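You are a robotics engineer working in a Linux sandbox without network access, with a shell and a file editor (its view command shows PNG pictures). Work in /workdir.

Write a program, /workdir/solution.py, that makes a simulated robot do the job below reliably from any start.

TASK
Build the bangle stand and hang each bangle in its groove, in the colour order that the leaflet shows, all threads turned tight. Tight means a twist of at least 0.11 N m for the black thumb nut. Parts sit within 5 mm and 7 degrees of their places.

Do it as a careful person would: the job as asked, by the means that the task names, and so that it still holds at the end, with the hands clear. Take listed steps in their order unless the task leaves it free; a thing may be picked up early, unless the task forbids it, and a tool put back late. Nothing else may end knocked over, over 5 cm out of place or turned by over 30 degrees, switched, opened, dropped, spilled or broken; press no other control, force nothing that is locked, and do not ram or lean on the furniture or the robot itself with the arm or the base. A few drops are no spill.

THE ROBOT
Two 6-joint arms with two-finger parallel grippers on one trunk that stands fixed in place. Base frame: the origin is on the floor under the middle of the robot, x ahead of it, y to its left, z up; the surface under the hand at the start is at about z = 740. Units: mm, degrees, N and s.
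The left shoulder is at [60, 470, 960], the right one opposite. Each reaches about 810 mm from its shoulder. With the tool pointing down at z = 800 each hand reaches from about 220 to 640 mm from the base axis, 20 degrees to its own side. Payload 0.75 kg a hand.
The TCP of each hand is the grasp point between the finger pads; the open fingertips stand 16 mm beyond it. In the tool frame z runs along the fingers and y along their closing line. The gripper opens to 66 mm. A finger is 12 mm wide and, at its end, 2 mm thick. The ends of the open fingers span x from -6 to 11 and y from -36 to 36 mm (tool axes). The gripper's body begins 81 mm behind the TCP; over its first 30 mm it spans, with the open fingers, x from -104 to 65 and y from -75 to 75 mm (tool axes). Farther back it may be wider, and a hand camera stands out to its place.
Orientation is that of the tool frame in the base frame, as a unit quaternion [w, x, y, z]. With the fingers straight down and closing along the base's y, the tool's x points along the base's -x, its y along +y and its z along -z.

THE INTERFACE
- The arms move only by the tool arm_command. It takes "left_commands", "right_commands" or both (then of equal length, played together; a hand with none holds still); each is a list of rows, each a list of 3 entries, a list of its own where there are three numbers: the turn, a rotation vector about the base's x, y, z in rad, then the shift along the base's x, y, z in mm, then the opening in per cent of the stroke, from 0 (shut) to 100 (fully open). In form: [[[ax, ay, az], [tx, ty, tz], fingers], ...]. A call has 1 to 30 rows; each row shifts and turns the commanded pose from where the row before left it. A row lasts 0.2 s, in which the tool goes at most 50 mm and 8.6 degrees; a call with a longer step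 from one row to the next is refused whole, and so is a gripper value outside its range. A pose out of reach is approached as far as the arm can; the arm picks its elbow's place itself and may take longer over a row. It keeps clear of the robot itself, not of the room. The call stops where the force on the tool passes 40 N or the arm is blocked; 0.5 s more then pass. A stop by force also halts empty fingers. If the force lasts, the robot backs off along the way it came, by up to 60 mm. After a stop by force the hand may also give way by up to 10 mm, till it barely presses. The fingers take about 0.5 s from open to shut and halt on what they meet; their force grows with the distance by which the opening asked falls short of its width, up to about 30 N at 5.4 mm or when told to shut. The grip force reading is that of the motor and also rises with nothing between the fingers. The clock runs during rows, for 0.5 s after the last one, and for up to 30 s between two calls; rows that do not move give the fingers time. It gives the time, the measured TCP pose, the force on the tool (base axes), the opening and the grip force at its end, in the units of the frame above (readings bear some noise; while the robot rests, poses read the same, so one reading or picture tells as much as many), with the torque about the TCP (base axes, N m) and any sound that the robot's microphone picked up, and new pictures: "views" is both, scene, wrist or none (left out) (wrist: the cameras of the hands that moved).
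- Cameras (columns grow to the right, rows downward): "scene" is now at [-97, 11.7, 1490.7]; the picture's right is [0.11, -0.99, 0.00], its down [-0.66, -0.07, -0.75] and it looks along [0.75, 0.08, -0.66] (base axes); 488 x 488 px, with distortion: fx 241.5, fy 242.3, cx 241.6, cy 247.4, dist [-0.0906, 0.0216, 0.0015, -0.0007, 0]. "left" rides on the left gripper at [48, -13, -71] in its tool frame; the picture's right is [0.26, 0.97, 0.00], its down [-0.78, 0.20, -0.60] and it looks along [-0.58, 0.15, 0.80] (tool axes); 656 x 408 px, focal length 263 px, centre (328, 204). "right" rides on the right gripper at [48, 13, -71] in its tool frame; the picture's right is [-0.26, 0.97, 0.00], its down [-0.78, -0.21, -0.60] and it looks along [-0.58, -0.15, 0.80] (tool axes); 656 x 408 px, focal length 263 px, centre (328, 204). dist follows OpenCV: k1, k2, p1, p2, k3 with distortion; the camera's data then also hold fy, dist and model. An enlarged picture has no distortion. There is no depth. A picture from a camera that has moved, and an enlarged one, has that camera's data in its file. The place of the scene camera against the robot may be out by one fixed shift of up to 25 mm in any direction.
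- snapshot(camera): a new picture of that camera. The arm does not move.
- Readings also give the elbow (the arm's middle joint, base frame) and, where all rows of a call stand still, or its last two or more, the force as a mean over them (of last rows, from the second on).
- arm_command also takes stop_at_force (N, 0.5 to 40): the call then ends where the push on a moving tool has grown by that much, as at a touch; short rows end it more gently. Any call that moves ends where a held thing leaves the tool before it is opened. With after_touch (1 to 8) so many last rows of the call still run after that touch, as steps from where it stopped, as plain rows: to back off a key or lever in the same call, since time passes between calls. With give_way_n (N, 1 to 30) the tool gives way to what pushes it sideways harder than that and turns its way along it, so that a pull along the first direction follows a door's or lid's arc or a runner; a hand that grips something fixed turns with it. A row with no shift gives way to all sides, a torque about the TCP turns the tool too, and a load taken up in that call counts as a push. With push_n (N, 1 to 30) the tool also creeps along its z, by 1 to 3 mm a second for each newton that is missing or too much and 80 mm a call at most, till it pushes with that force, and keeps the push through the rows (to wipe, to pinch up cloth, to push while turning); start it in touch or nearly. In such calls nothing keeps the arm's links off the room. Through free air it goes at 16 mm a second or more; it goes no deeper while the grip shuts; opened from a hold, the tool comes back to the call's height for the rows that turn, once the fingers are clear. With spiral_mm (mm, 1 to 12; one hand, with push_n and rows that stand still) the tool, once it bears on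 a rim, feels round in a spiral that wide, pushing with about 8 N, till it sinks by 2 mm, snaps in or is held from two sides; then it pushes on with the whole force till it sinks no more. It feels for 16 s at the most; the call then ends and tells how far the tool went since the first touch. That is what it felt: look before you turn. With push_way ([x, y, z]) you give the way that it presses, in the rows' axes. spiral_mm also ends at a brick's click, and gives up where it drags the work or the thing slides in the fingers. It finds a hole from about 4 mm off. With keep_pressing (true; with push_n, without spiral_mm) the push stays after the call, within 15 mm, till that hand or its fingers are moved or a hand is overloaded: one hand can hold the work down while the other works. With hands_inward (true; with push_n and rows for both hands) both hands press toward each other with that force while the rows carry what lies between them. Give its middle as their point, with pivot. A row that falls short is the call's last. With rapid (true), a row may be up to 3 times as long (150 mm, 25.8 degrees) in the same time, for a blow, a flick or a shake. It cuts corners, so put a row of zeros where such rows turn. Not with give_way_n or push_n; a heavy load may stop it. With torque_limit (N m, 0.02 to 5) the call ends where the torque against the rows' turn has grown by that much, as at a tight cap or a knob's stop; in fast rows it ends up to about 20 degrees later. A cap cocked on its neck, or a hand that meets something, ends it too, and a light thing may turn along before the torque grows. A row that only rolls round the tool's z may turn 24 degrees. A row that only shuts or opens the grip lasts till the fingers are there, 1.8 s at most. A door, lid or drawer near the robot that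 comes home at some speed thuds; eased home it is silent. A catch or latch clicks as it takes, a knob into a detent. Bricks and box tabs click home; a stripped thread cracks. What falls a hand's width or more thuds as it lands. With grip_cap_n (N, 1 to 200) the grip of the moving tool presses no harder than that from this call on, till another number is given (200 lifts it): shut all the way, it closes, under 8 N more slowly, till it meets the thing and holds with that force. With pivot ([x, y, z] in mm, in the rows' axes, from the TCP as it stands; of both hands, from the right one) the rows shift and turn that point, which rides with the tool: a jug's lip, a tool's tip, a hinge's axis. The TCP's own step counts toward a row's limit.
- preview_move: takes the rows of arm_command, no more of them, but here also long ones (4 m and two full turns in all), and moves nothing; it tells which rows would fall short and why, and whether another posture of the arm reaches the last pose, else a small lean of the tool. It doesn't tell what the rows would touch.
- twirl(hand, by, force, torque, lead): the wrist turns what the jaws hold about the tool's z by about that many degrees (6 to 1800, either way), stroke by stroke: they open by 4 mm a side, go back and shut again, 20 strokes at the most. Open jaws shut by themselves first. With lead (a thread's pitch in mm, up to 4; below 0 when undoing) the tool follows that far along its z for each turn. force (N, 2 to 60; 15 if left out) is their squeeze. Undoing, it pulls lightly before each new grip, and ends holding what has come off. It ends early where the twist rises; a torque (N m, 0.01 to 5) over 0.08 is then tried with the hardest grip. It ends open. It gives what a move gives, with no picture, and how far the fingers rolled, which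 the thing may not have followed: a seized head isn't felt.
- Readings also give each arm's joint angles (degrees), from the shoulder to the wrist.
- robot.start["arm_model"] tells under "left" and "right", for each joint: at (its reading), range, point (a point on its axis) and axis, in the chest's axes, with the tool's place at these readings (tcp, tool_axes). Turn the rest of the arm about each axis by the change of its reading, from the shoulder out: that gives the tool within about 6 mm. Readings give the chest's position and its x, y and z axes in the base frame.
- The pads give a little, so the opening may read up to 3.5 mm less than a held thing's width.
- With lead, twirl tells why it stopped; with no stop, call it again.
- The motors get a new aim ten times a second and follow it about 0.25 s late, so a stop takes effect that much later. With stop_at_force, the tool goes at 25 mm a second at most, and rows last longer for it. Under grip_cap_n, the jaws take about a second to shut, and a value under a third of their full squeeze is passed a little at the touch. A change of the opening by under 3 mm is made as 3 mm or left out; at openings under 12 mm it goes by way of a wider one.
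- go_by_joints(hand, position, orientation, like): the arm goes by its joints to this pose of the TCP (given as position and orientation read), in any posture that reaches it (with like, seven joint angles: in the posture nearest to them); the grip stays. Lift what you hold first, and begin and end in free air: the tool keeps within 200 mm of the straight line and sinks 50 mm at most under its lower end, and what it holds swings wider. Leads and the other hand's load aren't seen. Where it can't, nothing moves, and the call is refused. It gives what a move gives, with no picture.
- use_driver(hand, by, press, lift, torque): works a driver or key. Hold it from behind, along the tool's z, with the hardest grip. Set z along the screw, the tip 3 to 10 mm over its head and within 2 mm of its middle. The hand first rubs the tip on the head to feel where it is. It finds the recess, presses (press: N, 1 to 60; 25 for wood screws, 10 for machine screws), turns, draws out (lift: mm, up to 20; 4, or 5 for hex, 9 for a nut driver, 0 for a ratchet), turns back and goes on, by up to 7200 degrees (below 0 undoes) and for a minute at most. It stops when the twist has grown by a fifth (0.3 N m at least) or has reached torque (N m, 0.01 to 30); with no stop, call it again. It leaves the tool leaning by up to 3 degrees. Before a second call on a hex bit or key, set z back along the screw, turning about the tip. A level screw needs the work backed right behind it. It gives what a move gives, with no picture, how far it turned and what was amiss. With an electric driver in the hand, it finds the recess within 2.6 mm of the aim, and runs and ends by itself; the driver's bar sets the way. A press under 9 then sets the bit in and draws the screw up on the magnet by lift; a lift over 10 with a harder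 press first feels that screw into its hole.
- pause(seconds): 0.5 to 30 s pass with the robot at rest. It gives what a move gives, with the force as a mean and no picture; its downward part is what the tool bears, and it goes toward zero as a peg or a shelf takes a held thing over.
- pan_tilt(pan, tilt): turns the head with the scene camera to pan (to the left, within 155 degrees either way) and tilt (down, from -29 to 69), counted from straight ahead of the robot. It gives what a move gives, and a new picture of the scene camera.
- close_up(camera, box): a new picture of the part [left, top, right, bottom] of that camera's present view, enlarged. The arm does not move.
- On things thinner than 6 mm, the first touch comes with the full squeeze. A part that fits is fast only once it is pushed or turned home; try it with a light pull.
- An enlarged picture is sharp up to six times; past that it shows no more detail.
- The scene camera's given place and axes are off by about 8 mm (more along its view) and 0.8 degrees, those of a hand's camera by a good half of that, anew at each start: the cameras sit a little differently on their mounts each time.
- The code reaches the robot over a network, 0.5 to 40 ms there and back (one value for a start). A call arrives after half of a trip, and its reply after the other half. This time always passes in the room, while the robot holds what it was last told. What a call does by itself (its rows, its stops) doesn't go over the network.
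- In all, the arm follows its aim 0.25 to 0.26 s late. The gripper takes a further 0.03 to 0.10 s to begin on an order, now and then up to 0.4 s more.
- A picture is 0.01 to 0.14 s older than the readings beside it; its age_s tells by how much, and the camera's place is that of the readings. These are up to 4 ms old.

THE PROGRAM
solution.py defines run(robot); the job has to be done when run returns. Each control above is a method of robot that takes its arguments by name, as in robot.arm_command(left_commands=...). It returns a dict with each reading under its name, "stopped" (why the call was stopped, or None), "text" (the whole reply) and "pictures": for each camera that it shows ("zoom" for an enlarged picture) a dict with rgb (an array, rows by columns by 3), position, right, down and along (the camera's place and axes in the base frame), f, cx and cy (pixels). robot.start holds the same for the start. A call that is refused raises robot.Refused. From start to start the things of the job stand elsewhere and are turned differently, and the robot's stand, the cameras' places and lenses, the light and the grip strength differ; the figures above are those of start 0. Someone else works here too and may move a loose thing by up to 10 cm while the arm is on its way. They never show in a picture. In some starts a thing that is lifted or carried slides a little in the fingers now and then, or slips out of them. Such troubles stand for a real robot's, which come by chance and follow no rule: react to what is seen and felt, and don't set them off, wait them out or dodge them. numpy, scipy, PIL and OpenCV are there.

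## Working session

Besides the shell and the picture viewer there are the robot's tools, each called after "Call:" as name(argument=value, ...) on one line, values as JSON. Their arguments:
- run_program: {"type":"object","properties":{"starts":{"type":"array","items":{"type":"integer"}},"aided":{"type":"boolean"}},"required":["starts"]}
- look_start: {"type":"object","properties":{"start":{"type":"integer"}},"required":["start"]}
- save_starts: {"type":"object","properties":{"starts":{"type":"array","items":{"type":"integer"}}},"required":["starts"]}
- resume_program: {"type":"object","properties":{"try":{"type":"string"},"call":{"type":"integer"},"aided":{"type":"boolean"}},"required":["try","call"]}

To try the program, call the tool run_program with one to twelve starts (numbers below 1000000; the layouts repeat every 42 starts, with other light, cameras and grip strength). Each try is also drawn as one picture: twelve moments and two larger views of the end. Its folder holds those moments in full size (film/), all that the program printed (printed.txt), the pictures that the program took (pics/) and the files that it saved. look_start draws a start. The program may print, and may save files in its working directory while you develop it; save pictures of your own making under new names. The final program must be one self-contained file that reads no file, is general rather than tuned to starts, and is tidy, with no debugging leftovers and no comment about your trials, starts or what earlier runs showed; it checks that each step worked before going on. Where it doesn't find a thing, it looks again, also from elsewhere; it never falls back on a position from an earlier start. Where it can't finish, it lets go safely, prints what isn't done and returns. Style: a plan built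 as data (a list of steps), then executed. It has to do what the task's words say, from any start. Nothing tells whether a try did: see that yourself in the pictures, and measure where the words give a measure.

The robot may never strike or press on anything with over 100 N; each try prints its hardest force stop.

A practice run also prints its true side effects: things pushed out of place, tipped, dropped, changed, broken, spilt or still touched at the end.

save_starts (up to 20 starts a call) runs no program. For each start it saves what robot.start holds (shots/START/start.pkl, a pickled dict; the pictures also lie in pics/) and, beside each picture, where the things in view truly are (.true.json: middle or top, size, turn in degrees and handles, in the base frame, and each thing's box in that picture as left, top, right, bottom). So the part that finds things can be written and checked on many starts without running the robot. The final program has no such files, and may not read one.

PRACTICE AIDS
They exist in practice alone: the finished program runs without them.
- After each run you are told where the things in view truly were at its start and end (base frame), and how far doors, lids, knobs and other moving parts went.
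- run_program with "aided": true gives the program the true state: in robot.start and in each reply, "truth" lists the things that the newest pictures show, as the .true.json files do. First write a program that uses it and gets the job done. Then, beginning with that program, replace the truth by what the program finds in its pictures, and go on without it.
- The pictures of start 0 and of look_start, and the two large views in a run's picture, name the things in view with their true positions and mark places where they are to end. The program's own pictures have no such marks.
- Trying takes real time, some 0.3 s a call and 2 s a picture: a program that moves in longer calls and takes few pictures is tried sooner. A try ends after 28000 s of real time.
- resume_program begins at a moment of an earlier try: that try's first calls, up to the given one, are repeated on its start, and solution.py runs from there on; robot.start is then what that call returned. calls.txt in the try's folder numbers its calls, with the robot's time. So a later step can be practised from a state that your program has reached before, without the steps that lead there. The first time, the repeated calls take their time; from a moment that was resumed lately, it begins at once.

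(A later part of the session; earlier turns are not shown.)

```bash
cd /workdir; cat src/70_skills.py
```

```text
# ------------------------------------------------------------ getting ready

def clear_view(bench):
    for arm in bench.arms:
        arm.follow(paced(arm, [arm.q, arm.joints_for(PARK[arm.hand])])).go()


def level_head(bench):
    """Find the foot, and correct the head's height and tilt so that the foot lies level on the table."""
    seen = bench.search_foot(spread([1, 1, 4], 20)).pose
    upright = turn_about(bench.head.pose[:3, 3], np.cross(seen[:3, 2], EZ))
    correction = shift(z=FOOT_TOP - (upright @ seen)[2, 3]) @ upright
    bench.head.pose, seen = correction @ bench.head.pose, correction @ seen
    bench.foot.pose, bench.foot.place = level(seen[:3, 3], yaw_of(seen[:3, 0])), "foot"


def find_tray(bench, overview, side):
    """A tray's pose, from its dark floor and then its wooden rim."""
    _, rough = find_rectangle(overview, is_darker, TRAY_HALF, 200, 25, shift(470, 300 * side, TRAY_FLOOR),
                              (150, 110), 4.0, range(-24, 25, 6))
    view = bench.look(bench.head, square(rough[:3, 3], 150, 60), 20)
    _, pose = find_rectangle(view, is_wood, TRAY_HALF, 6, 6, level(rough[:3, 3]), 60, 2.0, range(-24, 25, 2))
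    score, pose = find_rectangle(view, is_wood, TRAY_HALF, 5, 5, pose, 6, 1.5, np.arange(-1.5, 2, 0.5))
    if score < 0.1:
        raise Trouble("a tray is not in sight")
    # Rolls may hide the left tray's near rim, and its post holder hides the far one.
    options = [pose @ shift(x=x) for x in range(-40, 41, 2)]
    return options[likeness(view, FULL_HOLDER, options).argmax()] if side > 0 else pose


def find_leaflet(overview, tray):
    """The leaflet stands behind a tray: its lower edge is a dark line, and its print is busy."""
    _, pose = find_line(overview, shift(tray[0, 3] + 240, tray[1, 3] + 40, TABLE), (110, 150), range(-28, 29), dark_line)
    colour, valid = overview.plan(pose @ turned(y=-75) @ shift(x=140), (110, 400), 4.0)
    busy = (np.abs(np.diff(colour.mean(-1), axis=1)).clip(0, 8) * valid[:, 1:]).mean(1)
    return pose @ shift(y=4 * np.convolve(busy, np.ones(100), "same").argmax() - 400)


def fill_slots(bench, parts, slots):
    """Tell which of these parts stands in which slot of a holder."""
    view = bench.look(bench.head, np.vstack([put(slot, part.shape.corners) for slot in slots for part in parts]), 15)
    scores = np.array([likeness(view, part.shape, slots, bench.things()) for part in parts])
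    for row, column in zip(*linear_sum_assignment(-scores)):
        parts[row].pose = slots[column]
    for part in parts:
        guess = Guess(part.shape, part.pose, spread(2, [2, 2, 1])).fit([view], bench.things(part), (6, 3, 2))
        part.pose = guess.pose if guess.share > 0.2 else None


def survey(bench):
    overview = bench.look(bench.head, WORK_AREA, 0)
    left, right = (find_tray(bench, overview, side) for side in (1, -1))
    _, bench.edge = find_line(overview, shift((left + right)[0, 3] / 2 - 220, 0, TABLE), (80, 300), range(-4, 5), brightening)
    bench.fixtures = [(TRAY, left), (POST_HOLDER, left), (TRAY, right), (RACK, right), (SIGN_HOLDER, right),
                      (LEAFLET, find_leaflet(overview, right))]
    trays = {"post": left, "roll": left, "bangle": right, "nut": right, "sign": right}
    bench.parts = [bench.foot] + [Part(place.part, trays[place.part.split()[-1]][:3, 3]) for place in PLACES.values()]
    for family, slots in (("post", POST_SLOTS), ("bangle", RACK_SLOTS), ("sign", SIGN_SLOTS)):
        fill_slots(bench, [part for part in bench.parts if part.name.endswith(family)],
                   [trays[family] @ slot for slot in slots])
    for part in bench.parts:
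        if part.pose is None:
            bench.find(part, bench.head, part.seen, 230)


def calibration_poses(bench, arm):
    """Poses in which a hand's camera sees the foot, with the joints as different as may be."""
    space, toward = bench.space(arm), yaw_of(bench.foot.pose[:3, 3] - arm.shoulder)
    for swing, tilt, height in ((0, 0, 1010), (-65, 12, 960), (-50, -22, 930), (0, 30, 900),
                                (55, -20, 960), (70, 20, 990), (20, -10, 900), (-25, 35, 1000),
                                (30, 35, 950), (-35, 25, 880), (10, 20, 1060)):
        pose = tool_pose([0, 0, height], toward + swing, tilt)
        eye, sight = put(pose, arm.mount[:3, 3]), pose[:3, :3] @ unit([-0.33, 0, 1])
        pose[:2, 3] = (bench.foot.pose[:3, 3] - eye - sight * (FOOT_TOP - eye[2]) / sight[2])[:2]
        for nearer in range(0, 200, 10):
            option = shift(*-nearer * heading(toward)) @ pose
            q = arm.joints_for(option)
            if arm.allows(q, 8) and min(space.gap(*body) for body in moving_bodies(arm, q)) >= ROOMY:
                yield option
                break


def calibrate(bench, hand):
    """Learn where an arm and its camera truly are, from views of its fingers and of the foot."""
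    arm = next(arm for arm in bench.arms if arm.hand == hand)
    for number, pose in enumerate(islice(calibration_poses(bench, arm), 7)):
        bench.travel(arm, pose, 40.0)
        if number == 0:
            arm.sight_fingers()
        bench.locate_foot()
        arm.sight(FOOT, bench.foot.pose, bench.things(bench.foot))
    bench.park(arm)
    if sum(q is not None for q, *_ in arm.sights) < 4:
        raise Trouble(f"the {hand} camera does not see the foot")


def reach_in(arm, tool, grasp, force=FULL_GRIP):
    """Close in on a grasp from the standoff, and shut the jaws on it."""
    for back, step in ((13, 15), (0, 5)):
        pose = tool @ shift(z=-back)
        arm.line(pose, step).go().settle(pose, within=1.3, turn_within=1.5, tries=3)
        if apart(arm.pose, pose)[0] > 7:
            let_go(arm, grasp.opening)
            raise Trouble(f"something is in the way of the {arm.hand} hand")
    width = arm.grip(force)
    if not -min(2.5, 0.7 * grasp.width) < width - grasp.width < (3 if grasp.lean is IDENTITY else 7):
        let_go(arm, grasp.opening)
        raise Trouble(f"the {arm.hand} hand closed to {width:.0f} mm instead of {grasp.width:.0f}")


def let_go(arm, opening, back=STANDOFF):
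    """Take all strain off, open the jaws and draw back."""
    arm.load = None
    arm.relax().jaws(opening).go(free=False)
    poses = [arm.pose @ shift(z=-share * back) for share in (1, 0.7, 0.4)]
    arm.line(next((pose for pose in poses if arm.allows(arm.joints_for(pose))), arm.pose), 10).go()


def slide_foot(bench, arm, grasp, path):
    """Pull the foot along a path. It trails the soft arm, so each pull is reckoned from where it has got to."""
    bench.park(bench.other(arm))
    arm.opening = grasp.opening
    bench.travel(arm, bench.foot.pose @ grasp.pose @ shift(z=-STANDOFF))
    planned = bench.foot.pose
    bench.locate_foot()
    guess = Guess(FOOT, bench.foot.pose, spread(1, 3)).fit([arm.look()], bench.things(bench.foot))
    if guess.share < 0.4 or apart(planned, guess.pose)[0] > 8:
        raise Trouble("the foot is no longer where it was")
    reach_in(arm, guess.pose @ grasp.pose, grasp)
    hold, lead = inv(bench.foot.pose) @ arm.pose, bench.foot.pose
    for goal in path[1:-1:2] + 5 * path[-1:]:
        before, lead, grip = lead, goal @ inv(bench.foot.pose) @ lead, inv(arm.pose) @ bench.foot.pose
        count = int(max(np.divide(apart(before, lead), (10, 5)))) + 1
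        joints = [arm.joints_for(blend(before, lead, (i + 1) / count) @ hold) for i in range(count)]
        if not all(arm.allows(q) for q in joints) or not near(lead, goal, 50, 25):
            break
        trailing = arm.follow(joints).go(free=False).pose @ grip
        bench.locate_foot(level(np.r_[trailing[:2, 3], FOOT_TOP], yaw_of(trailing[:3, 0])))
        if near(bench.foot.pose, path[-1], 4, 2):
            break
    let_go(arm, grasp.opening)


def bring_foot(bench):
    """Slide and turn the foot to where both arms can work over it."""
    for part in bench.parts:
        if part.pose is None:
            bench.seek(part)
    for done in range(6):
        bench.locate_foot()
        floor = FootMap(bench)
        for arm, grasp, region, goal in floor.strokes(0.7 * done ** 2):
            tool = bench.foot.pose @ grasp.pose
            if tightness(Space(bench.things(bench.foot)), arm, [tool, tool @ shift(z=-STANDOFF)], grasp.opening) < np.inf:
                slide_foot(bench, arm, grasp, floor.path(region, goal))
                break
        else:
            return


# ---------------------------------------------------------------- assembly

# A move takes a part and brings it to a goal: the name of a place, or a pose on the table, from where it goes on.
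Move = namedtuple("Move", "cost part choice goal")
DETOUR = 5.0     # the cost of putting a part down on its way


def lift_for(part, pose):
    """How far a part is lifted straight up. For a bangle that hangs, or lies flat, a little is enough."""
    return part.kind.lift if part.kind.gates or not part.place and abs(pose[2, 1]) < 0.5 else 8


def pick_visit(bench, arm, part, pose, may_clear=False):
    """The ways to take a part. Loose bangles near it may be cleared away first."""
    movable = [other for other in bench.parts if may_clear and other is not part and other.name.endswith("bangle")
               and other.pose is not None and not other.place and apart(other.pose, pose)[0] < 230]
    return Visit(Space(bench.things(part, *movable)), arm, pose, lift_for(part, pose) * EZ,
                 part.kind.symmetries, part.kind.grasps, taking=True, movable=movable)


def place_visit(bench, arm, part, name, grasps):
    end, start = put(target := bench.target(name), way_in(name))
    return Visit(Space(bench.things(part)), arm, frame(target[:3, :3], end), start - end,
                 part.kind.symmetries, grasps, tilt=0 if part.kind.gates else 30)


def rest_visit(bench, arm, part, pose, grasps):
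    return Visit(Space(bench.things(part)), arm, shift(z=1) @ pose, 30 * EZ, part.kind.symmetries, grasps)


def direct_choice(bench, part, pose, name):
    """The best way to take a part at a pose and bring it to a place without letting go."""
    return min((choose(pick_visit(bench, arm, part, pose, True), place_visit(bench, arm, part, name, part.kind.grasps))
                for arm in bench.arms), key=first)


def stepping_stones(bench, name):
    """Free places of the same sort, where a post or a roll can be taken anew by either hand."""
    return [other for other, place in PLACES.items()
            if other != name and other.endswith(name.split()[-1]) and other.endswith(("post", "roll"))
            and bench.mounted(place.parent) and not bench.mounted(other)]


def best_move(bench, part, name):
    """The best way to bring a part to its place: at once, or by way of another place of its sort."""
    choice = direct_choice(bench, part, part.pose, name)
    moves = [Move(choice.cost, part, choice, name)]
    for stone in stepping_stones(bench, name) if choice.cost > 8 else ():
        choice = direct_choice(bench, part, part.pose, stone)
        if choice.arm:
            onward = direct_choice(bench, part, bench.target(stone) @ shift(z=part.kind.stop), name)
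            moves.append(Move(choice.cost + onward.cost + 2, part, choice, stone))
    return min(moves, key=first)


def free_rests(bench, part):
    """Poses in which a part can be put down with room around it, those on its way to the stand first."""
    space, trays = Space(bench.things(part)), [pose[1, 3] for shape, pose in bench.fixtures if shape is TRAY]
    spots = [np.array([bench.edge[0, 3] + x, y, 0])
             for x in range(70, 330, 40) for y in np.arange(min(trays) - 170, max(trays) + 100, 40)]
    spots = [spot + bench.ground(spot) * EZ for spot in spots if bench.ground(spot) < FOOT_TOP and spot[1] > WALL_Y + 90]
    spots.sort(key=lambda spot: norm((spot - bench.foot.pose[:3, 3])[:2] * [2, 1]) + 0.7 * norm(spot - part.pose[:3, 3]))
    for spot, (rest, yaws) in product(spots, part.kind.rests):
        size = np.ptp(put(rest, part.shape.corners), axis=0)
        steady = size[2] < 5.5 * size[:2].min()
        for yaw in range(0, int(yaws[-1]) + 1, 45) if steady else ():
            pose = level(spot, yaw) @ shift(*-put(rest, part.shape.middle)[:2]) @ rest
            corners = put(pose, part.shape.corners)
            if (corners[:, 0].min() > bench.edge[0, 3] + 15 and space.gap(part.shape, shift(z=14) @ pose) > 13
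                    and all(bench.ground(corner) == spot[2] for corner in corners[::5])):
                yield pose


def take(bench, part, choice):
    """Pick a part up. Returns False if others had to be cleared away first, or if it lies otherwise than it seemed."""
    arm, grasp = choice.arm, choice.grasp
    if choice.blockers:
        set_aside(bench, choice.blockers[0])
        return False
    bench.watch(bench.other(arm))
    planned = part.pose @ choice.symmetries[0]
    part.pose, arm.opening = planned, grasp.opening
    bench.travel(arm, planned @ grasp.pose @ grasp.lean @ shift(z=-STANDOFF))
    part.pose = seen = bench.sight_part(arm, part)
    if not near(seen, planned, 14, 20):
        return False
    tool, lift = seen @ grasp.pose @ grasp.lean, lift_for(part, seen)
    try:
        reach_in(arm, tool, grasp, FULL_GRIP if grasp.lean is IDENTITY else 8)
    except Trouble:
        if not part.place:
            part.lose(seen[:3, 3])
        raise
    arm.load, arm.held, arm.grasp = part, inv(grasp.pose), grasp
    if apart(arm.line(shift(z=lift) @ tool, 10).go(free=False).pose, shift(z=lift) @ tool)[0] > 11:
        arm.line(tool, 10).go(free=False)
        let_go(arm, grasp.opening)
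        raise Trouble(f"the {part.name} does not come free")
    part.place = None
    if arm.squeeze != FULL_GRIP:
        arm.grip()
    return True


def put_down(bench, arm, *poses):
    """Set the held part down: at a given pose, or wherever there is room, or else where it came from."""
    part, grasp = arm.load, arm.grasp._replace(pose=inv(arm.held))
    for pose in chain(poses, free_rests(bench, part), [part.pose]):
        choice = choose(rest_visit(bench, arm, part, pose, [grasp]), effort=60)
        if choice.arm and bench.has_way(arm, shift(z=30) @ (tool := pose @ choice.symmetries[0] @ grasp.pose)):
            bench.travel(arm, shift(z=30) @ tool)
            arm.line(shift(z=6) @ tool, 8).go().settle(shift(z=6) @ tool, within=2, turn_within=2, tries=2)
            arm.push(tool, -2 * EZ, tool[:3, 3])
            part.pose = pose
            return let_go(arm, grasp.opening)
    raise Trouble(f"there is no room to put the {part.name} down")


def transfer(bench, part, picks, pose, limit):
    """The best way, if there is one under a limit of cost, to take a part and put it down at a pose."""
    rests = [rest_visit(bench, pick.arm, part, pose, part.kind.grasps) for pick in picks]
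    choice = min((choose(pick, rest, effort=100, limit=limit) for pick, rest in zip(picks, rests)), key=first)
    if choice.arm and bench.has_way(choice.arm, shift(z=30) @ pose @ choice.symmetries[1] @ choice.grasp.pose):
        return choice
    return NO_CHOICE


def set_aside(bench, part):
    """Put a bangle down near where it is, but well away from the stand and from the other parts."""
    others = [other.pose for other in bench.parts if other.pose is not None and not other.name.endswith("bangle")]

    def cost(pose):
        distance, angle = apart(likest(part.kind, pose, part.pose), part.pose)
        return distance + angle + 4 * max(0, 220 - min(apart(pose, other)[0] for other in others))

    picks = [pick_visit(bench, arm, part, part.pose) for arm in bench.arms]
    for number, pose in enumerate(sorted(free_rests(bench, part), key=cost)[:60]):
        choice = transfer(bench, part, picks, pose, 5 + number)
        if choice.arm:
            return take(bench, part, choice) and put_down(bench, choice.arm, pose)
    raise Trouble(f"the {part.name} is in the way and cannot be moved")


def best_detour(bench, part, name, limit):
    """The cheapest way to put a part down in a pose from which it can go to its place; failing that, in another pose."""
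    best, tried = Move(limit, part, NO_CHOICE, None), 0
    picks = [pick for arm in bench.arms if choose(pick := pick_visit(bench, arm, part, part.pose, True)).arm]
    goals = [place_visit(bench, arm, part, goal, part.kind.grasps)
             for goal in [name] + stepping_stones(bench, name) for arm in bench.arms]
    for pose in free_rests(bench, part) if picks else ():
        choice = transfer(bench, part, picks, pose, best.cost - DETOUR)
        if choice.arm:
            again = {arm: pick_visit(bench, arm, part, pose) for arm in bench.arms}
            onward = min(choose(again[goal.arm], goal, effort=150).cost for goal in goals)
            changed = apart(likest(part.kind, pose, part.pose), part.pose)[1] > 40
            cost = choice.cost + DETOUR + min(onward, 50 if changed else 100)
            best = min(best, Move(cost, part, choice, pose), key=first)
            tried += best.cost < 50
        if best.cost < DETOUR + 7 + tried / 8 or tried > 60:
            break
    return best


def advance(bench, name):
    """Bring a part for a place one step on: find it, clear the way to it, or move it. Or have it in a hand."""
    finished = list(takewhile(name.__ne__, PLACES))
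    parts = [part for part in bench.parts if part.name == PLACES[name].part and part.place not in finished]
    if any(part.pose is None and bench.seek(part) for part in parts):
        return
    parts = [part for part in parts if part.place == name] or [part for part in parts if part.pose is not None]
    if not parts:
        raise Trouble(f"the {PLACES[name].part} is nowhere to be seen")
    move = min((best_move(bench, part, name) for part in parts), key=first)
    for part in parts:
        if move.cost > DETOUR + 7:
            move = min(move, best_detour(bench, part, name, move.cost), key=first)
    if not move.choice.arm:
        for part in parts:
            if not part.place:
                part.lose(put(part.pose, part.shape.middle))
        raise Trouble(f"the {PLACES[name].part} cannot be taken where it lies")
    if take(bench, move.part, move.choice):
        if not isinstance(move.goal, str):
            put_down(bench, move.choice.arm, move.goal)
        elif move.goal != name:
            seat(bench, move.choice.arm, move.goal)


class Fitting:
    """A held part on its way into a place. Points are given in the place's frame, for the part's origin."""

    def __init__(self, bench, arm, name):
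        self.bench, self.arm, self.name, self.kind = bench, arm, name, arm.load.kind
        self.end, self.start = way_in(name)
        self.symmetry = inv(likest(self.kind, arm.pose @ arm.held, bench.target(name))) @ arm.pose @ arm.held

    def tool(self, point):
        return self.bench.target(self.name) @ shift(*point) @ self.symmetry @ inv(self.arm.held)

    def where(self):
        return put(inv(self.bench.target(self.name)), (self.arm.pose @ self.arm.held)[:3, 3])

    def measure(self, doubt=HELD):
        self.bench.measure_load(self.arm, self.name, doubt)

    def settle(self, point, **options):
        tip = point + EZ * self.kind.shape.corners[:, 2].min() * bool(self.kind.gates)
        return self.arm.settle(self.tool(point), put(self.bench.target(self.name), tip), **options)

    def under_way(self):
        """Whether the part is between the start of its way and the end, or on its roll."""
        way, here = self.start - self.end, self.where() - self.end
        along = here @ unit(way)
        upright = apart(self.symmetry, inv(self.bench.target(self.name)) @ self.arm.pose @ self.arm.held)[1] < 10
        return upright and -25 < along < norm(way) - 10 and norm(here - along * unit(way)) < 15

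    def approach(self):
        """Bring the part to the start of its way in, and see how it sits in the hand there."""
        self.bench.locate_foot()
        if self.under_way():
            return self.measure()
        for _ in range(3):
            grasp = self.arm.grasp._replace(pose=inv(self.arm.held))
            choice = choose(place_visit(self.bench, self.arm, self.arm.load, self.name, [grasp]))
            if not choice.arm:
                put_down(self.bench, self.arm)
                raise Trouble("the part cannot be brought to its place as it is held")
            self.symmetry = choice.symmetries[0]
            planned = self.tool(self.start)
            self.bench.travel(self.arm, planned)
            self.bench.watch(self.bench.other(self.arm))
            self.bench.locate_foot()
            self.measure(CARRIED)
            if near(self.tool(self.start), planned, 12, 7):
                return

    def enter(self, gate):
        """Line the part up just over a gate and ease it in; if it lands on the rim, try a little to the side."""
        for offset in [0 * EX] * 2 + [0.9 * heading(yaw) for yaw in (0, 180, 90, 270)]:
            self.arm.line(self.tool((gate + 4) * EZ), 6).go()
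            self.settle((gate + 3) * EZ, within=1.2, weights=(1, 1, 0.6), tries=3)
            self.measure()
            self.settle(offset + (gate + 1.5) * EZ, within=0.5, turn_within=1.0, weights=(1, 1, 0.35))
            self.settle(offset + (gate - 5) * EZ, within=0.6, turn_within=1.5, weights=(1, 1, 0.4), tries=4, free=False)
            if self.where()[2] < gate - 3:
                return
        trouble = Trouble(f"the {self.arm.load.name} does not go in")
        if self.kind.flips and gate == self.kind.gates[0]:     # it may be held the wrong way up
            self.arm.line(self.tool(self.start), 6).go()
            put_down(self.bench, self.arm)
        raise trouble

    def insert(self):
        for gate in self.kind.gates:
            if self.where()[2] > gate - 4:
                self.enter(gate)
        for force, rock, enough in ((4, 0 * EX, 2), (9, 1.5 * EX, 2.5), (9, -1.5 * EX, 3),
                                    (12, 1.5 * EY, 3.5), (12, -1.5 * EY, 4)):
            tip = self.bench.target(self.name)[:3, 3]
            self.arm.line(self.tool(self.end), 4).go(free=False)
            self.arm.push(turn_about(tip, rad(rock)) @ self.tool(self.end), -force * EZ, tip)
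            self.measure()
            if self.where()[2] < self.end[2] + enough:
                return
            if self.where()[2] > self.kind.gates[-1] - 2:
                break
        if self.where()[2] > self.kind.gates[-1] - 5:     # deeper in, it is let go to settle by its weight
            raise Trouble(f"the {self.arm.load.name} does not go home")

    def thread(self):
        """Pass a bangle over its roll, clear of it, and lower it into the groove."""
        if not self.under_way():
            self.arm.line(self.tool(self.start), 10).go()
            self.settle(self.start, within=2.0, turn_within=2.5, tries=3)
        self.arm.line(self.tool(self.end), 10).go()
        self.measure()
        self.settle(self.end - 3 * EZ, within=1.5, turn_within=1.5, tries=3)
        self.settle(5.5 * EZ, within=1.2, turn_within=1.5, tries=3, free=False)


def mount(bench, name):
    for _ in range(14):
        if PLACES[name].part == "nut" and bench.mounted(name) and bench.mounted(name).pose[2, 2] > 0:
            return
        for arm in bench.arms:
            if arm.load and arm.load.name == PLACES[name].part:
                return seat(bench, arm, name)
            if arm.load:
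                put_down(bench, arm)
        advance(bench, name)
    raise Trouble(f"there is no way to bring the {PLACES[name].part} to its place")


def seat(bench, arm, name):
    """Put the held part in a place, let go, and see that it sits there."""
    part, fitting = arm.load, Fitting(bench, arm, name)
    fitting.approach()
    fitting.insert() if part.kind.gates else fitting.thread()
    part.pose, part.place = bench.target(name) @ shift(z=part.kind.stop), name
    let_go(arm, arm.grasp.opening)
    bench.inspect(arm, name)
    if part.kind.stop:
        if not on_stud(bench, name):
            raise Trouble(f"the {name} has not stayed on its stud")
        return
    distance, angle = bench.misfit(name)
    if distance > 4.2 or angle > 5.5:
        raise Trouble(f"the {name} sits {distance:.1f} mm and {angle:.1f} degrees from its place")


def on_stud(bench, name):
    """Whether a nut is on its stud. There the thread has caught it, so that it cannot be lifted off."""
    nut = bench.mounted(name)
    if norm(put(inv(bench.target(name)), nut.pose[:3, 3])[:2]) > 9:
        nut.place = None
    return nut.place == name


NUT_OPENING, NUT_DEPTH = 35, 3.5
TIGHT = 0.12     # N m, a little over what a nut needs


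def turning_range(bench, nut):
    """The arm, the slant and the range of yaws with which a nut is best turned."""
    space, options = Space(bench.things(nut)), [(np.inf,)]
    for tilt, arm in product(sorted(range(-24, 25, 6), key=abs), bench.arms):
        if (tilt / 9) ** 2 > min(options, key=first)[0]:
            break
        yaws = yaw_of(nut.pose[:3, 3] - arm.shoulder) + np.arange(150, -151, -15)
        tools = np.array([[pinch(nut.pose[:3, 3], yaw, tilt, NUT_DEPTH) @ shift(z=z) for z in (6, -24)] for yaw in yaws])
        costs = reach_cost(arm, tools[:, 0, :3, 3] - (HAND + 6) * tools[:, 0, :3, 2])
        costs = np.array([cost if cost == np.inf else cost + tightness(space, arm, pair @ shift(z=-3), NUT_OPENING)
                          for cost, pair in zip(costs, tools)])
        runs, count = ndimage.label(costs < np.inf)
        for run in range(1, count + 1):
            if (runs == run).sum() > 3:
                span = np.ptp(yaws[runs == run])
                options.append((400 / span + (tilt / 9) ** 2 + 0.3 * costs[runs == run].mean(), arm, tilt, yaws[runs == run]))
    if len(options) == 1:
        raise Trouble("no arm can turn the nut")
    _, arm, tilt, yaws = min(options, key=first)
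    return arm, tilt, np.linspace(yaws[0], yaws[-1], int(np.ptp(yaws) / 19) + 2)


def stroke(arm, tools, **options):
    """Turn a nut through tool poses, and come back with open jaws.

    Returns the share of the way that was made, which is 0 if the nut was missed, and whether its twist ended it.
    """
    if apart(arm.pose, tools[0])[0] > 8:
        arm.line(tools[0], 6).go()
    arm.settle(tools[0], within=1.5, turn_within=2.0, tries=3)
    joints, resisted = [arm.joints_for(tool) for tool in tools], False
    if not all(arm.allows(q) for q in joints):
        raise Trouble("the nut is out of reach")
    try:
        arm.jaws(0).follow(joints[1:], rapid=True).go(free=False, rapid=True, **options)
    except Stopped as stop:
        resisted = "torque" in str(stop)
    made, held = norm(joints - arm.q, axis=1).argmin(), arm.width > 15
    arm.relax().jaws(NUT_OPENING).follow(joints[:max(made, 1)][::-1], rapid=True).go(rapid=True)
    return held * made / (len(joints) - 1), held and resisted


def tighten(bench, name):
    """Run a nut down in strokes till it resists, turn on till the fingers slip on it, and try its twist again."""
    mount(bench, name)
    nut = bench.mounted(name)
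    arm, tilt, yaws = turning_range(bench, nut)
    bench.watch(bench.other(arm))
    arm.opening = NUT_OPENING
    bench.travel(arm, pinch(nut.pose[:3, 3], yaws[0], tilt, NUT_DEPTH) @ shift(z=-24))
    turns, forced, tight = np.inf, False, False
    for _ in range(int(THREAD * 360 / np.ptp(yaws)) + 8):
        if turns > 2:
            bench.locate_foot()
            drift, turns = bench.inspect(arm, name), 0.0
            left = put(inv(bench.target(name)), nut.pose[:3, 3])[2]
            if tight and left < 1:
                return let_go(arm, NUT_OPENING, 30)
            if left < -4.5:     # only a nut that is upside down sinks so far, and the thread does not catch it
                nut.pose = nut.pose @ turned(x=180)
                break
            if tight or not on_stud(bench, name):
                break
            # The post wobbles in its hole, so the hand aims at the middle of that play.
            seat = put(drift, np.r_[put(bench.foot.pose, on_foot(name)[:3, 3])[:2], bench.target(name)[2, 3]])
        heights = np.clip(left - turns - (yaws[0] - yaws) / 360, 0, STUD)
        tools = [pinch(seat + height * EZ, yaw, tilt, NUT_DEPTH) for height, yaw in zip(heights, yaws)]
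        share, resisted = stroke(arm, tools, torque_limit=TIGHT)
        tight, forced = forced and resisted and share * np.ptp(yaws) < 65, resisted
        if forced and not tight:
            stroke(arm, tools[:3])
        turns += np.inf if tight or not share and not resisted else share * np.ptp(yaws) / 360
    let_go(arm, NUT_OPENING, 30)
    raise Trouble(f"the {name} does not run down tight")


def review(bench):
    """Look over the bangles once more, and hang anew any that has left its groove."""
    for name, place in PLACES.items():
        if not KINDS[place.part].gates:
            if bench.mounted(name):
                for arm in bench.arms:
                    bench.watch(arm)
                bench.inspect(bench.arm_near(bench.target(name)[:3, 3]), name)
            if not bench.mounted(name) or max(np.divide(bench.misfit(name), (4.5, 6.5))) > 1:
                mount(bench, name)


def rest_hands(bench):
    for arm in bench.arms:
        if arm.load:
            put_down(bench, arm)
    bench.park(*bench.arms)


def recover(bench):
    """After trouble: note what has been dropped, take empty hands away from what they are at, and find the foot."""
    for arm in bench.arms:
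        arm.cancel()
        arm.failures.append(arm.goal)
        if arm.load and not arm.holds():
            arm.load.lose((arm.pose @ arm.held)[:3, 3])
            arm.load = None
        if not arm.load and bench.fixtures and bench.space(arm).gap(*arm.bodies()[0]) < 8:
            let_go(arm, max(arm.opening, arm.width + 12))
    if bench.fixtures:
        try:
            bench.locate_foot()
        except Trouble:
            bench.park(*bench.arms)
            bench.locate_foot()
```

```bash
cd /workdir; cat src/40_parts.py; cat src/80_plan.py
```

```text
# ------------------------------------------------------------------- parts

TABLE, TRAY_FLOOR, FOOT_TOP, WALL_Y = 740.0, 748.0, 764.0, -610.0
FINGERTIP, PAD_X = 16.0, 2.7


def hsv(colour):
    return np.moveaxis(cv2.cvtColor(colour.astype(np.float32), cv2.COLOR_RGB2HSV), -1, 0)


def paint(hue, width, least, most=1.01, darkest=30):
    """The test for a colour: its hue within a width, and its saturation within bounds."""
    def material(colour):
        own, saturation, value = hsv(colour)
        return (np.abs(wrap(own - hue)) < width) & (saturation > least) & (saturation < most) & (value > darkest)
    return material


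def is_black(colour):
    return colour.max(-1) < 80


def is_glossy_black(colour):
    return colour.max(-1) < 105


def is_dark(colour):
    return colour.max(-1) < 125


def is_white(colour):
    return (colour.min(-1) > 100) & (colour.min(-1) > 0.9 * colour.max(-1))


def is_steel(colour):
    return colour[..., 0] - colour[..., 2] < 0.14 * colour.max(-1)


is_wood, is_velvet = paint(31, 17, 0.22, 0.68), paint(262, 26, 0.09, 0.32)
is_cream = paint(45, 32, 0.04, 0.26, 75)
BANGLE_PAINT = {"red": paint(1, 11, 0.45), "orange": paint(24, 11, 0.66), "yellow": paint(49, 11, 0.62),
                "green": paint(115, 28, 0.33), "teal": paint(179, 20, 0.33), "blue": paint(224, 18, 0.38),
                "purple": paint(275, 22, 0.35), "pink": paint(333, 15, 0.25), "white": is_white, "black": is_black}


def finger(side, width, reach):
    """The last stretch of a finger, in the tool's frame."""
    inner = side * width / 2
    return Block((-2.35 - 0.32 * reach, 7.75 + 0.2 * reach, inner + side * 0.083 * reach,
                  inner + side * (1.6 + 0.435 * reach), FINGERTIP - reach),
                 (-2.35, 7.75, inner, inner + side * 1.6, FINGERTIP), reach / 16, open_ends=[0])


@lru_cache(maxsize=None)
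def fingers(width):
    roots = [Block((-24, 28, side * (width / 2 + 4), side * (width / 2 + 28), -81),
                   (-18, 25, side * (width / 2 + 3), side * (width / 2 + 22), -24)) for side in (-1, 1)]
    return Shape(Skin([finger(side, width, 56) for side in (-1, 1)] + roots, is_black))


# The rest of a hand: the fingers' rail, the wrist, the motor and the camera.
PALM = {hand: Shape(Skin([box(36, 152, -88, -62), box(68, 50, -200, -85, x=-4), box(71, 44, -128, -86, x=-70.5),
                          box(51, 28, -86, -60, x=40.5, y=13 * side)], is_black)) for hand, side in SIDE.items()}
ARM_LINK = Shape(Skin([Tube(32, -20, 300, step=8)], is_black))

HAND_POINTS = {hand: np.vstack([palm.points[::8], fingers(66).corners]) for hand, palm in PALM.items()}
DECK = np.array([187.0, 842.0])     # the x and z of the edge of the robot's own deck, as the motors read them

# Fixtures. A tray's frame is the middle of its floor, x away from the robot.
TRAY_HALF = np.array([130.5, 110.5])
TRAY = Shape(hull=[box(*2 * TRAY_HALF, -8, 0)])
POST_HOLDER = Shape(Skin([box(32, 190, 0, 24, x=102)], is_black))
POST_SLOTS = [shift(102, y, 2) for y in (-68, 0, 68)]
FULL_HOLDER = Shape(*POST_HOLDER.skins, Skin([box(16, 16, 24, 58, x=102, y=y, open_ends=[1]) for y in (-68, 0, 68)],
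                                             is_wood, WOOD_HUE))
RACK = Shape(hull=[box(40, 200, 0, 16, x=x) for x in (11, -81)])
RACK_SLOTS = [shift(x, y, 29) for x in (11, -81) for y in range(-84, 85, 42)]
SIGN_HOLDER = Shape(Skin([box(22, 82, 0, 12, x=102, y=-62)], is_wood, WOOD_HUE))
SIGN_SLOTS = [shift(102, -62, 2)]
LEAFLET = Shape(hull=[Block((0, 150, -220, 220, 0), (76, 78, -220, 220, 297))])

# The foot's frame: the middle of its top face, x from the sign's slot toward the tall post's hole.
HOLE_X = {"short": -64.0, "middling": 16.0, "tall": 96.0}
SLOT_X, HOLE_DEPTH, SLOT_DEPTH = -105.0, 18.0, 9.0
FOOT_HALF = np.array([120.0, 80.0])
FOOT_LIPS = np.vstack([hole_lips([x, 0, -1.2], 16.4) for x in HOLE_X.values()])
FOOT = Shape(Skin([box(*2 * FOOT_HALF, -21, 0, 4.0)], is_wood, WOOD_HUE, lambda eye: FOOT_LIPS))

POST_LENGTH = {"short": 102.0, "middling": 152.0, "tall": 202.0}
TENON, STUD, HUB, THREAD = 30.0, 14.0, 32.0, 6.0
ROLL_HALF = {"long": 105.0, "short": 67.0}
INNER, OUTER = 43.0, 81.0
HUB_LIPS = np.vstack([hole_lips([0, 0, side * 14.8], 10.4, 2.0) for side in (1, -1)])
BANGLE_RADIUS, BANGLE_BORE, GROOVE_RADIUS = 29.75, 25.0, 12.5

# What there is to know of a kind of part. lift is how far it has to rise out of its holder. gates are the heights
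# over its place at which it enters something, and stop is the one at which pushing ends. flips turn it into the
# other poses that look most like its own. A round part has an axis. leans are rests against other things.
Kind = namedtuple("Kind", "shape grasps symmetries rests lift gates stop flips axis leans",
                  defaults=((), 0.0, [], None, []))

# A grasp: the tool's pose in the part's frame once it is held, what the gripper then reads, how wide it opens
# around the part, and a lean that the tool may have while taking it.
Grasp = namedtuple("Grasp", "cost pose width opening lean", defaults=(IDENTITY,))


def pinch(point, yaw, tilt, depth):
    """The tool's pose whose fingertips reach this deep past a point."""
    return tool_pose(point, yaw, tilt) @ shift(-PAD_X, 0, depth - FINGERTIP)


def rest(height, period, step, **turns):
    return shift(z=height) @ turned(**turns), np.arange(0, period, step)


def post_kind(length):
    """The frame is the middle of the lower end. Above the shoulder come the tenon and the stud.

    Grasps from which the hand's camera sees it end on cost more.
    """
    shoulder = length - STUD - TENON
    shape = Shape(Skin([box(16, 16, 0, shoulder), box(10, 10, shoulder, shoulder + TENON - 1.2, 2.0)], is_wood, WOOD_HUE),
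                  Skin([Tube(3, length - STUD, length - 0.8, step=1.0, rims=())], is_steel, -WOOD_HUE))
    grasps = [Grasp(1.5 * (10 <= tilt <= 30), pinch([0, 0, shoulder - 10], 0, tilt, 5), 15.0, 30)
              for tilt in range(-70, 71, 10)]
    grasps += [Grasp(4, pinch([0, 0, height], 0, side * tilt, 2), 15.0, 26)
               for height in (shoulder - 10, shoulder / 2) for side in (-1, 1) for tilt in range(50, 131, 10)]
    return Kind(shape, grasps, [turned(z=yaw) for yaw in range(0, 360, 90)],
                [rest(0, 90, 15), rest(8, 360, 5, x=90)], 40, [HOLE_DEPTH])


def roll_kind(half):
    """The frame is the middle of the hub, y along the roll and z along the hub's hole."""
    bounds = [HUB / 2] + [y + side * 10.5 for y in (INNER, OUTER) if y < half for side in (-1, 1)] + [half - 3.5, half]
    radii = [15, GROOVE_RADIUS] * (len(bounds) // 2 - 1) + [15, 11]
    velvet = [Tube(radius, *sorted([side * start, side * end]), axis=1, rims=[side] * (end > half - 4))
              for radius, start, end in zip(radii, bounds, bounds[1:]) for side in (-1, 1)]
    hub = box(HUB, HUB, -HUB / 2, HUB / 2, 2.0)
    shape = Shape(Skin([hub], is_wood, WOOD_HUE, lambda eye: HUB_LIPS[HUB_LIPS[:, 2] * unit(eye)[2] > 6]),
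                  Skin(velvet, is_velvet, rim=paint(305, 68, 0.05, 0.3, 15)), hull=[hub, Tube(15, -half, half, axis=1)])
    grasps = [Grasp(cost, pinch([0, 0, height], 90, tilt, 6), 31.2, opening)
              for tilt in range(-50, 51, 5) for cost, height, opening in ((0, 3, 46), (1.5, 10, 40))]
    grasps += [Grasp(6, turned(y=roll) @ pinch([0, y, 0], 90, tilt, 5), 29.0, 42)
               for y in (-25, 25) for roll in range(-90, 91, 15) for tilt in (-20, 0, 20)]
    return Kind(shape, grasps, [turned(y=over, z=yaw) for over in (0, 180) for yaw in (0, 180)],
                [rest(HUB / 2, 180, 5)], 55, [TENON + STUD, TENON], flips=[turned(y=y) for y in range(30, 180, 30)])


def nut_kind():
    """The frame is the middle of the knurled head, z away from the collar."""
    out = Tube(3.1, 0, 1).spokes(1.2)
    mouths = [edge_rows(3.1 * out + z * EZ, np.cross(EZ, out), -out, LIP) for z in (5, -9)]
    shape = Shape(Skin([Tube(10.8, -5, 5, step=1.5), Tube(7.5, -9, -5, step=1.5)], is_black, DARK_HUE,
                       lambda eye: mouths[int(eye[2] < 0)][:len(out) * (abs(unit(eye)[2]) > 0.4)], rim=is_glossy_black))
    holds = (0, 0, 33), (1.5, 2, 28), (4, 5, 28), (1.5, -2, 28), (4, -5, 28)
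    grasps = [Grasp(cost, pinch([0, 0, height], 0, tilt, 4), 20.4, opening) for tilt in range(-175, 181, 5)
              for cost, height, opening in holds if height * np.cos(rad(tilt)) > -0.4 * abs(height) - 0.1]
    faces = [shift(z=-2) @ turned(x=x) @ pinch([0, 0, 0], 0, 0, 3) for x in (-90, 90)]
    grasps += [Grasp(4 + back / 2, pose @ shift(z=-back), 13.2, 25) for pose in faces for back in (0, 5)]
    grasps += [Grasp(6, pose, 13.2, 28, turn_about(PAD_X * EX, rad(lean) * EZ)) for pose in faces for lean in (-14, 14)]
    return Kind(shape, grasps, [turned(z=yaw) for yaw in range(0, 360, 8)],
                [rest(9, 1, 1), rest(10.8, 360, 15, x=90), rest(5, 1, 1, x=180)], 45, [STUD - 3], THREAD,
                [shift(z=-2) @ turned(x=180) @ shift(z=2)], EZ, [rest(12, 360, 45, x=25), rest(9, 360, 45, x=155)])


def sign_kind():
    """The frame is the middle of the lower edge, with the print toward -x."""
    grasps = [Grasp((lean / 8) ** 2, pinch([0, 0, 39], yaw, tilt, 5), 3.0, 22,
                    turn_about([0, 0, FINGERTIP - 5], rad(lean) * EX))
              for yaw in (-90, 90) for tilt in range(-45, 46, 15) for lean in range(-24, 25, 4)]
    return Kind(Shape(Skin([box(4, 66, 0, 44, 2.0)], is_cream, stroke=2.5)), grasps, [IDENTITY],
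                [rest(0, 180, 6), rest(2, 180, 6, y=90)], 30, [SLOT_DEPTH])


def bangle_kind(material):
    """The frame is the middle of the ring, y along its axis. It is held by its faces; lying flat, across or by its wall."""
    wall = (BANGLE_RADIUS + BANGLE_BORE) / 2
    grasps = [Grasp(0, pinch([0, 0, wall], 0, 0, 4.5), 11.2, 25)]
    grasps += [Grasp(cost, turned(x=90) @ pinch([0, y, 2], 0, tilt, 3), width, opening)
               for cost, y, width, opening in ((2, 0, 58.7, 66), (4, wall, 4.0, 18)) for tilt in range(-70, 71, 10)]
    ring = Tube(BANGLE_RADIUS, -6, 6, BANGLE_BORE, axis=1)
    leans = [rest(BANGLE_RADIUS * np.cos(rad(x)) + 6 * np.sin(rad(x)), 360, step, x=x) for x, step in ((25, 15), (55, 20))]
    return Kind(Shape(Skin([ring], material, DARK_HUE if material is is_black else None)), grasps,
                [turned(y=roll) @ turned(z=yaw) for roll in range(0, 360, 8) for yaw in (0, 180)],
                [rest(BANGLE_RADIUS, 180, 10), rest(6, 1, 1, x=90)], 45, axis=EY, leans=leans)


def foot_kind():
    """It is too heavy to carry about. It is slid, pinched between an end face and the nearest hole."""
    grasps = [Grasp(cost + (tilt / 40) ** 2, pinch([x, 0, 0], yaw, tilt, 7 - abs(tilt) / 20), width, width + 13)
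              for x, width, cost in ((-96.1, 46.8, 0), (112.1, 14.8, 0.5))
              for yaw in (-90, 90) for tilt in range(-30, 31, 15)]
    return Kind(FOOT, grasps, [IDENTITY], [], 0)


def likest(kind, pose, wanted):
    """Of the poses in which a part looks as it does in this one, the nearest to the one wanted."""
    pose = max((pose @ symmetry for symmetry in kind.symmetries), key=lambda twin: (twin * wanted)[:3, :3].sum())
    return pose if kind.axis is None else pose @ frame(rot(kind.axis * (kind.axis @ rotvec(inv(pose) @ wanted))))


KINDS = {"foot": foot_kind(), "sign": sign_kind(), "nut": nut_kind(),
         **{f"{size} post": post_kind(length) for size, length in POST_LENGTH.items()},
         **{f"{size} roll": roll_kind(half) for size, half in ROLL_HALF.items()},
         **{f"{colour} bangle": bangle_kind(material) for colour, material in BANGLE_PAINT.items()}}

# The leaflet. Each tier has a post, a roll, and bangles in the grooves from the viewer's left to right.
GROOVES = (OUTER, INNER, -INNER, -OUTER)
TIERS = {"low": ("short", "long", ("red", "orange", "yellow", "green")),
         "middle": ("middling", "long", ("teal", "blue", "purple", "pink")),
         "top": ("tall", "short", (None, "white", "black", None))}

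# A place takes a kind of part, at an offset from the part in another place.
Place = namedtuple("Place", "part parent offset")
PLACES = {
    "sign": Place("sign", "foot", shift(SLOT_X, 0, -SLOT_DEPTH)),
    **{f"{post} post": Place(f"{post} post", "foot", shift(HOLE_X[post], 0, -HOLE_DEPTH))
       for post, _, _ in TIERS.values()},
    **{f"{tier} roll": Place(f"{roll} roll", f"{post} post", shift(z=POST_LENGTH[post] - STUD - TENON + HUB / 2))
       for tier, (post, roll, _) in TIERS.items()},
    **{f"{tier} nut": Place("nut", f"{tier} roll", shift(z=TENON + STUD - HUB / 2 - 1)) for tier in reversed(TIERS)},
    **{f"{colour} bangle": Place(f"{colour} bangle", f"{tier} roll", shift(0, y, GROOVE_RADIUS - BANGLE_BORE))
       for distance in (INNER, OUTER) for tier, (_, _, colours) in TIERS.items()
       for colour, y in zip(colours, GROOVES) if colour and abs(y) == distance},
}
HOVER = 20.0     # how far a part waits before the place where it goes in or on


def on_foot(name):
    """The pose of a place in the foot's frame."""
    return IDENTITY if name == "foot" else on_foot(PLACES[name].parent) @ PLACES[name].offset


def way_in(name):
    """In a place's own frame, where the part's way ends while it is held, and where that way begins."""
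    place = PLACES[name]
    kind = KINDS[place.part]
    if kind.gates:
        return kind.stop * EZ, (kind.gates[0] + HOVER) * EZ
    groove, end = place.offset[1, 3], KINDS[PLACES[place.parent].part].shape.corners[:, 1].max()
    centred = (BANGLE_BORE - GROOVE_RADIUS + 1.5) * EZ
    return centred, centred + (np.sign(groove) * (end + HOVER + 2) - groove) * EY


# ---------------------------------------------------------------- the plan

# needs names the place that has to be filled before a step can begin. Without a vital step, nothing more can be done.
Step = namedtuple("Step", "title action arguments needs vital", defaults=((), None, False))
ATTEMPTS = 6


def steps_for(name):
    yield Step(f"put the {name} in its place", mount, (name,), PLACES[name].parent)
    if PLACES[name].part == "nut":
        yield Step(f"turn the {name} tight", tighten, (name,), name)


PLAN = [
    Step("take the hands out of the view", clear_view, vital=True),
    Step("find the foot", level_head, vital=True),
    Step("find the parts", survey, vital=True),
    *[Step(f"calibrate the {hand} arm", calibrate, (hand,), vital=True) for hand in SIDE],
    Step("set the foot where both arms reach it", bring_foot),
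    *[step for name in PLACES for step in steps_for(name)],
    Step("check the stand", review),
]
HANDS_AWAY = Step("take the hands away", rest_hands)


def carry_out(bench, step, refused):
    """Try a step till it has worked. Returns whether it has."""
    for attempt in range(ATTEMPTS):
        try:
            if attempt or step is HANDS_AWAY:
                recover(bench)
            for arm in bench.arms if not attempt else ():
                arm.failures.clear()
            step.action(bench, *step.arguments)
            return True
        except (Trouble, refused) as trouble:
            print(f"Trying to {step.title}: {trouble}")
    return False


def run(robot):
    bench, undone, able = Bench(robot), [], True
    for step in PLAN:
        if not able or step.needs and not bench.mounted(step.needs):
            undone.append(step)
        elif not carry_out(bench, step, robot.Refused):
            undone.append(step)
            able = not step.vital and carry_out(bench, HANDS_AWAY, robot.Refused)
    if not carry_out(bench, HANDS_AWAY, robot.Refused):
        undone.append(HANDS_AWAY)
    print("Not done: " + "; ".join(step.title for step in undone) if undone else "The stand is built and the bangles hang.")
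```

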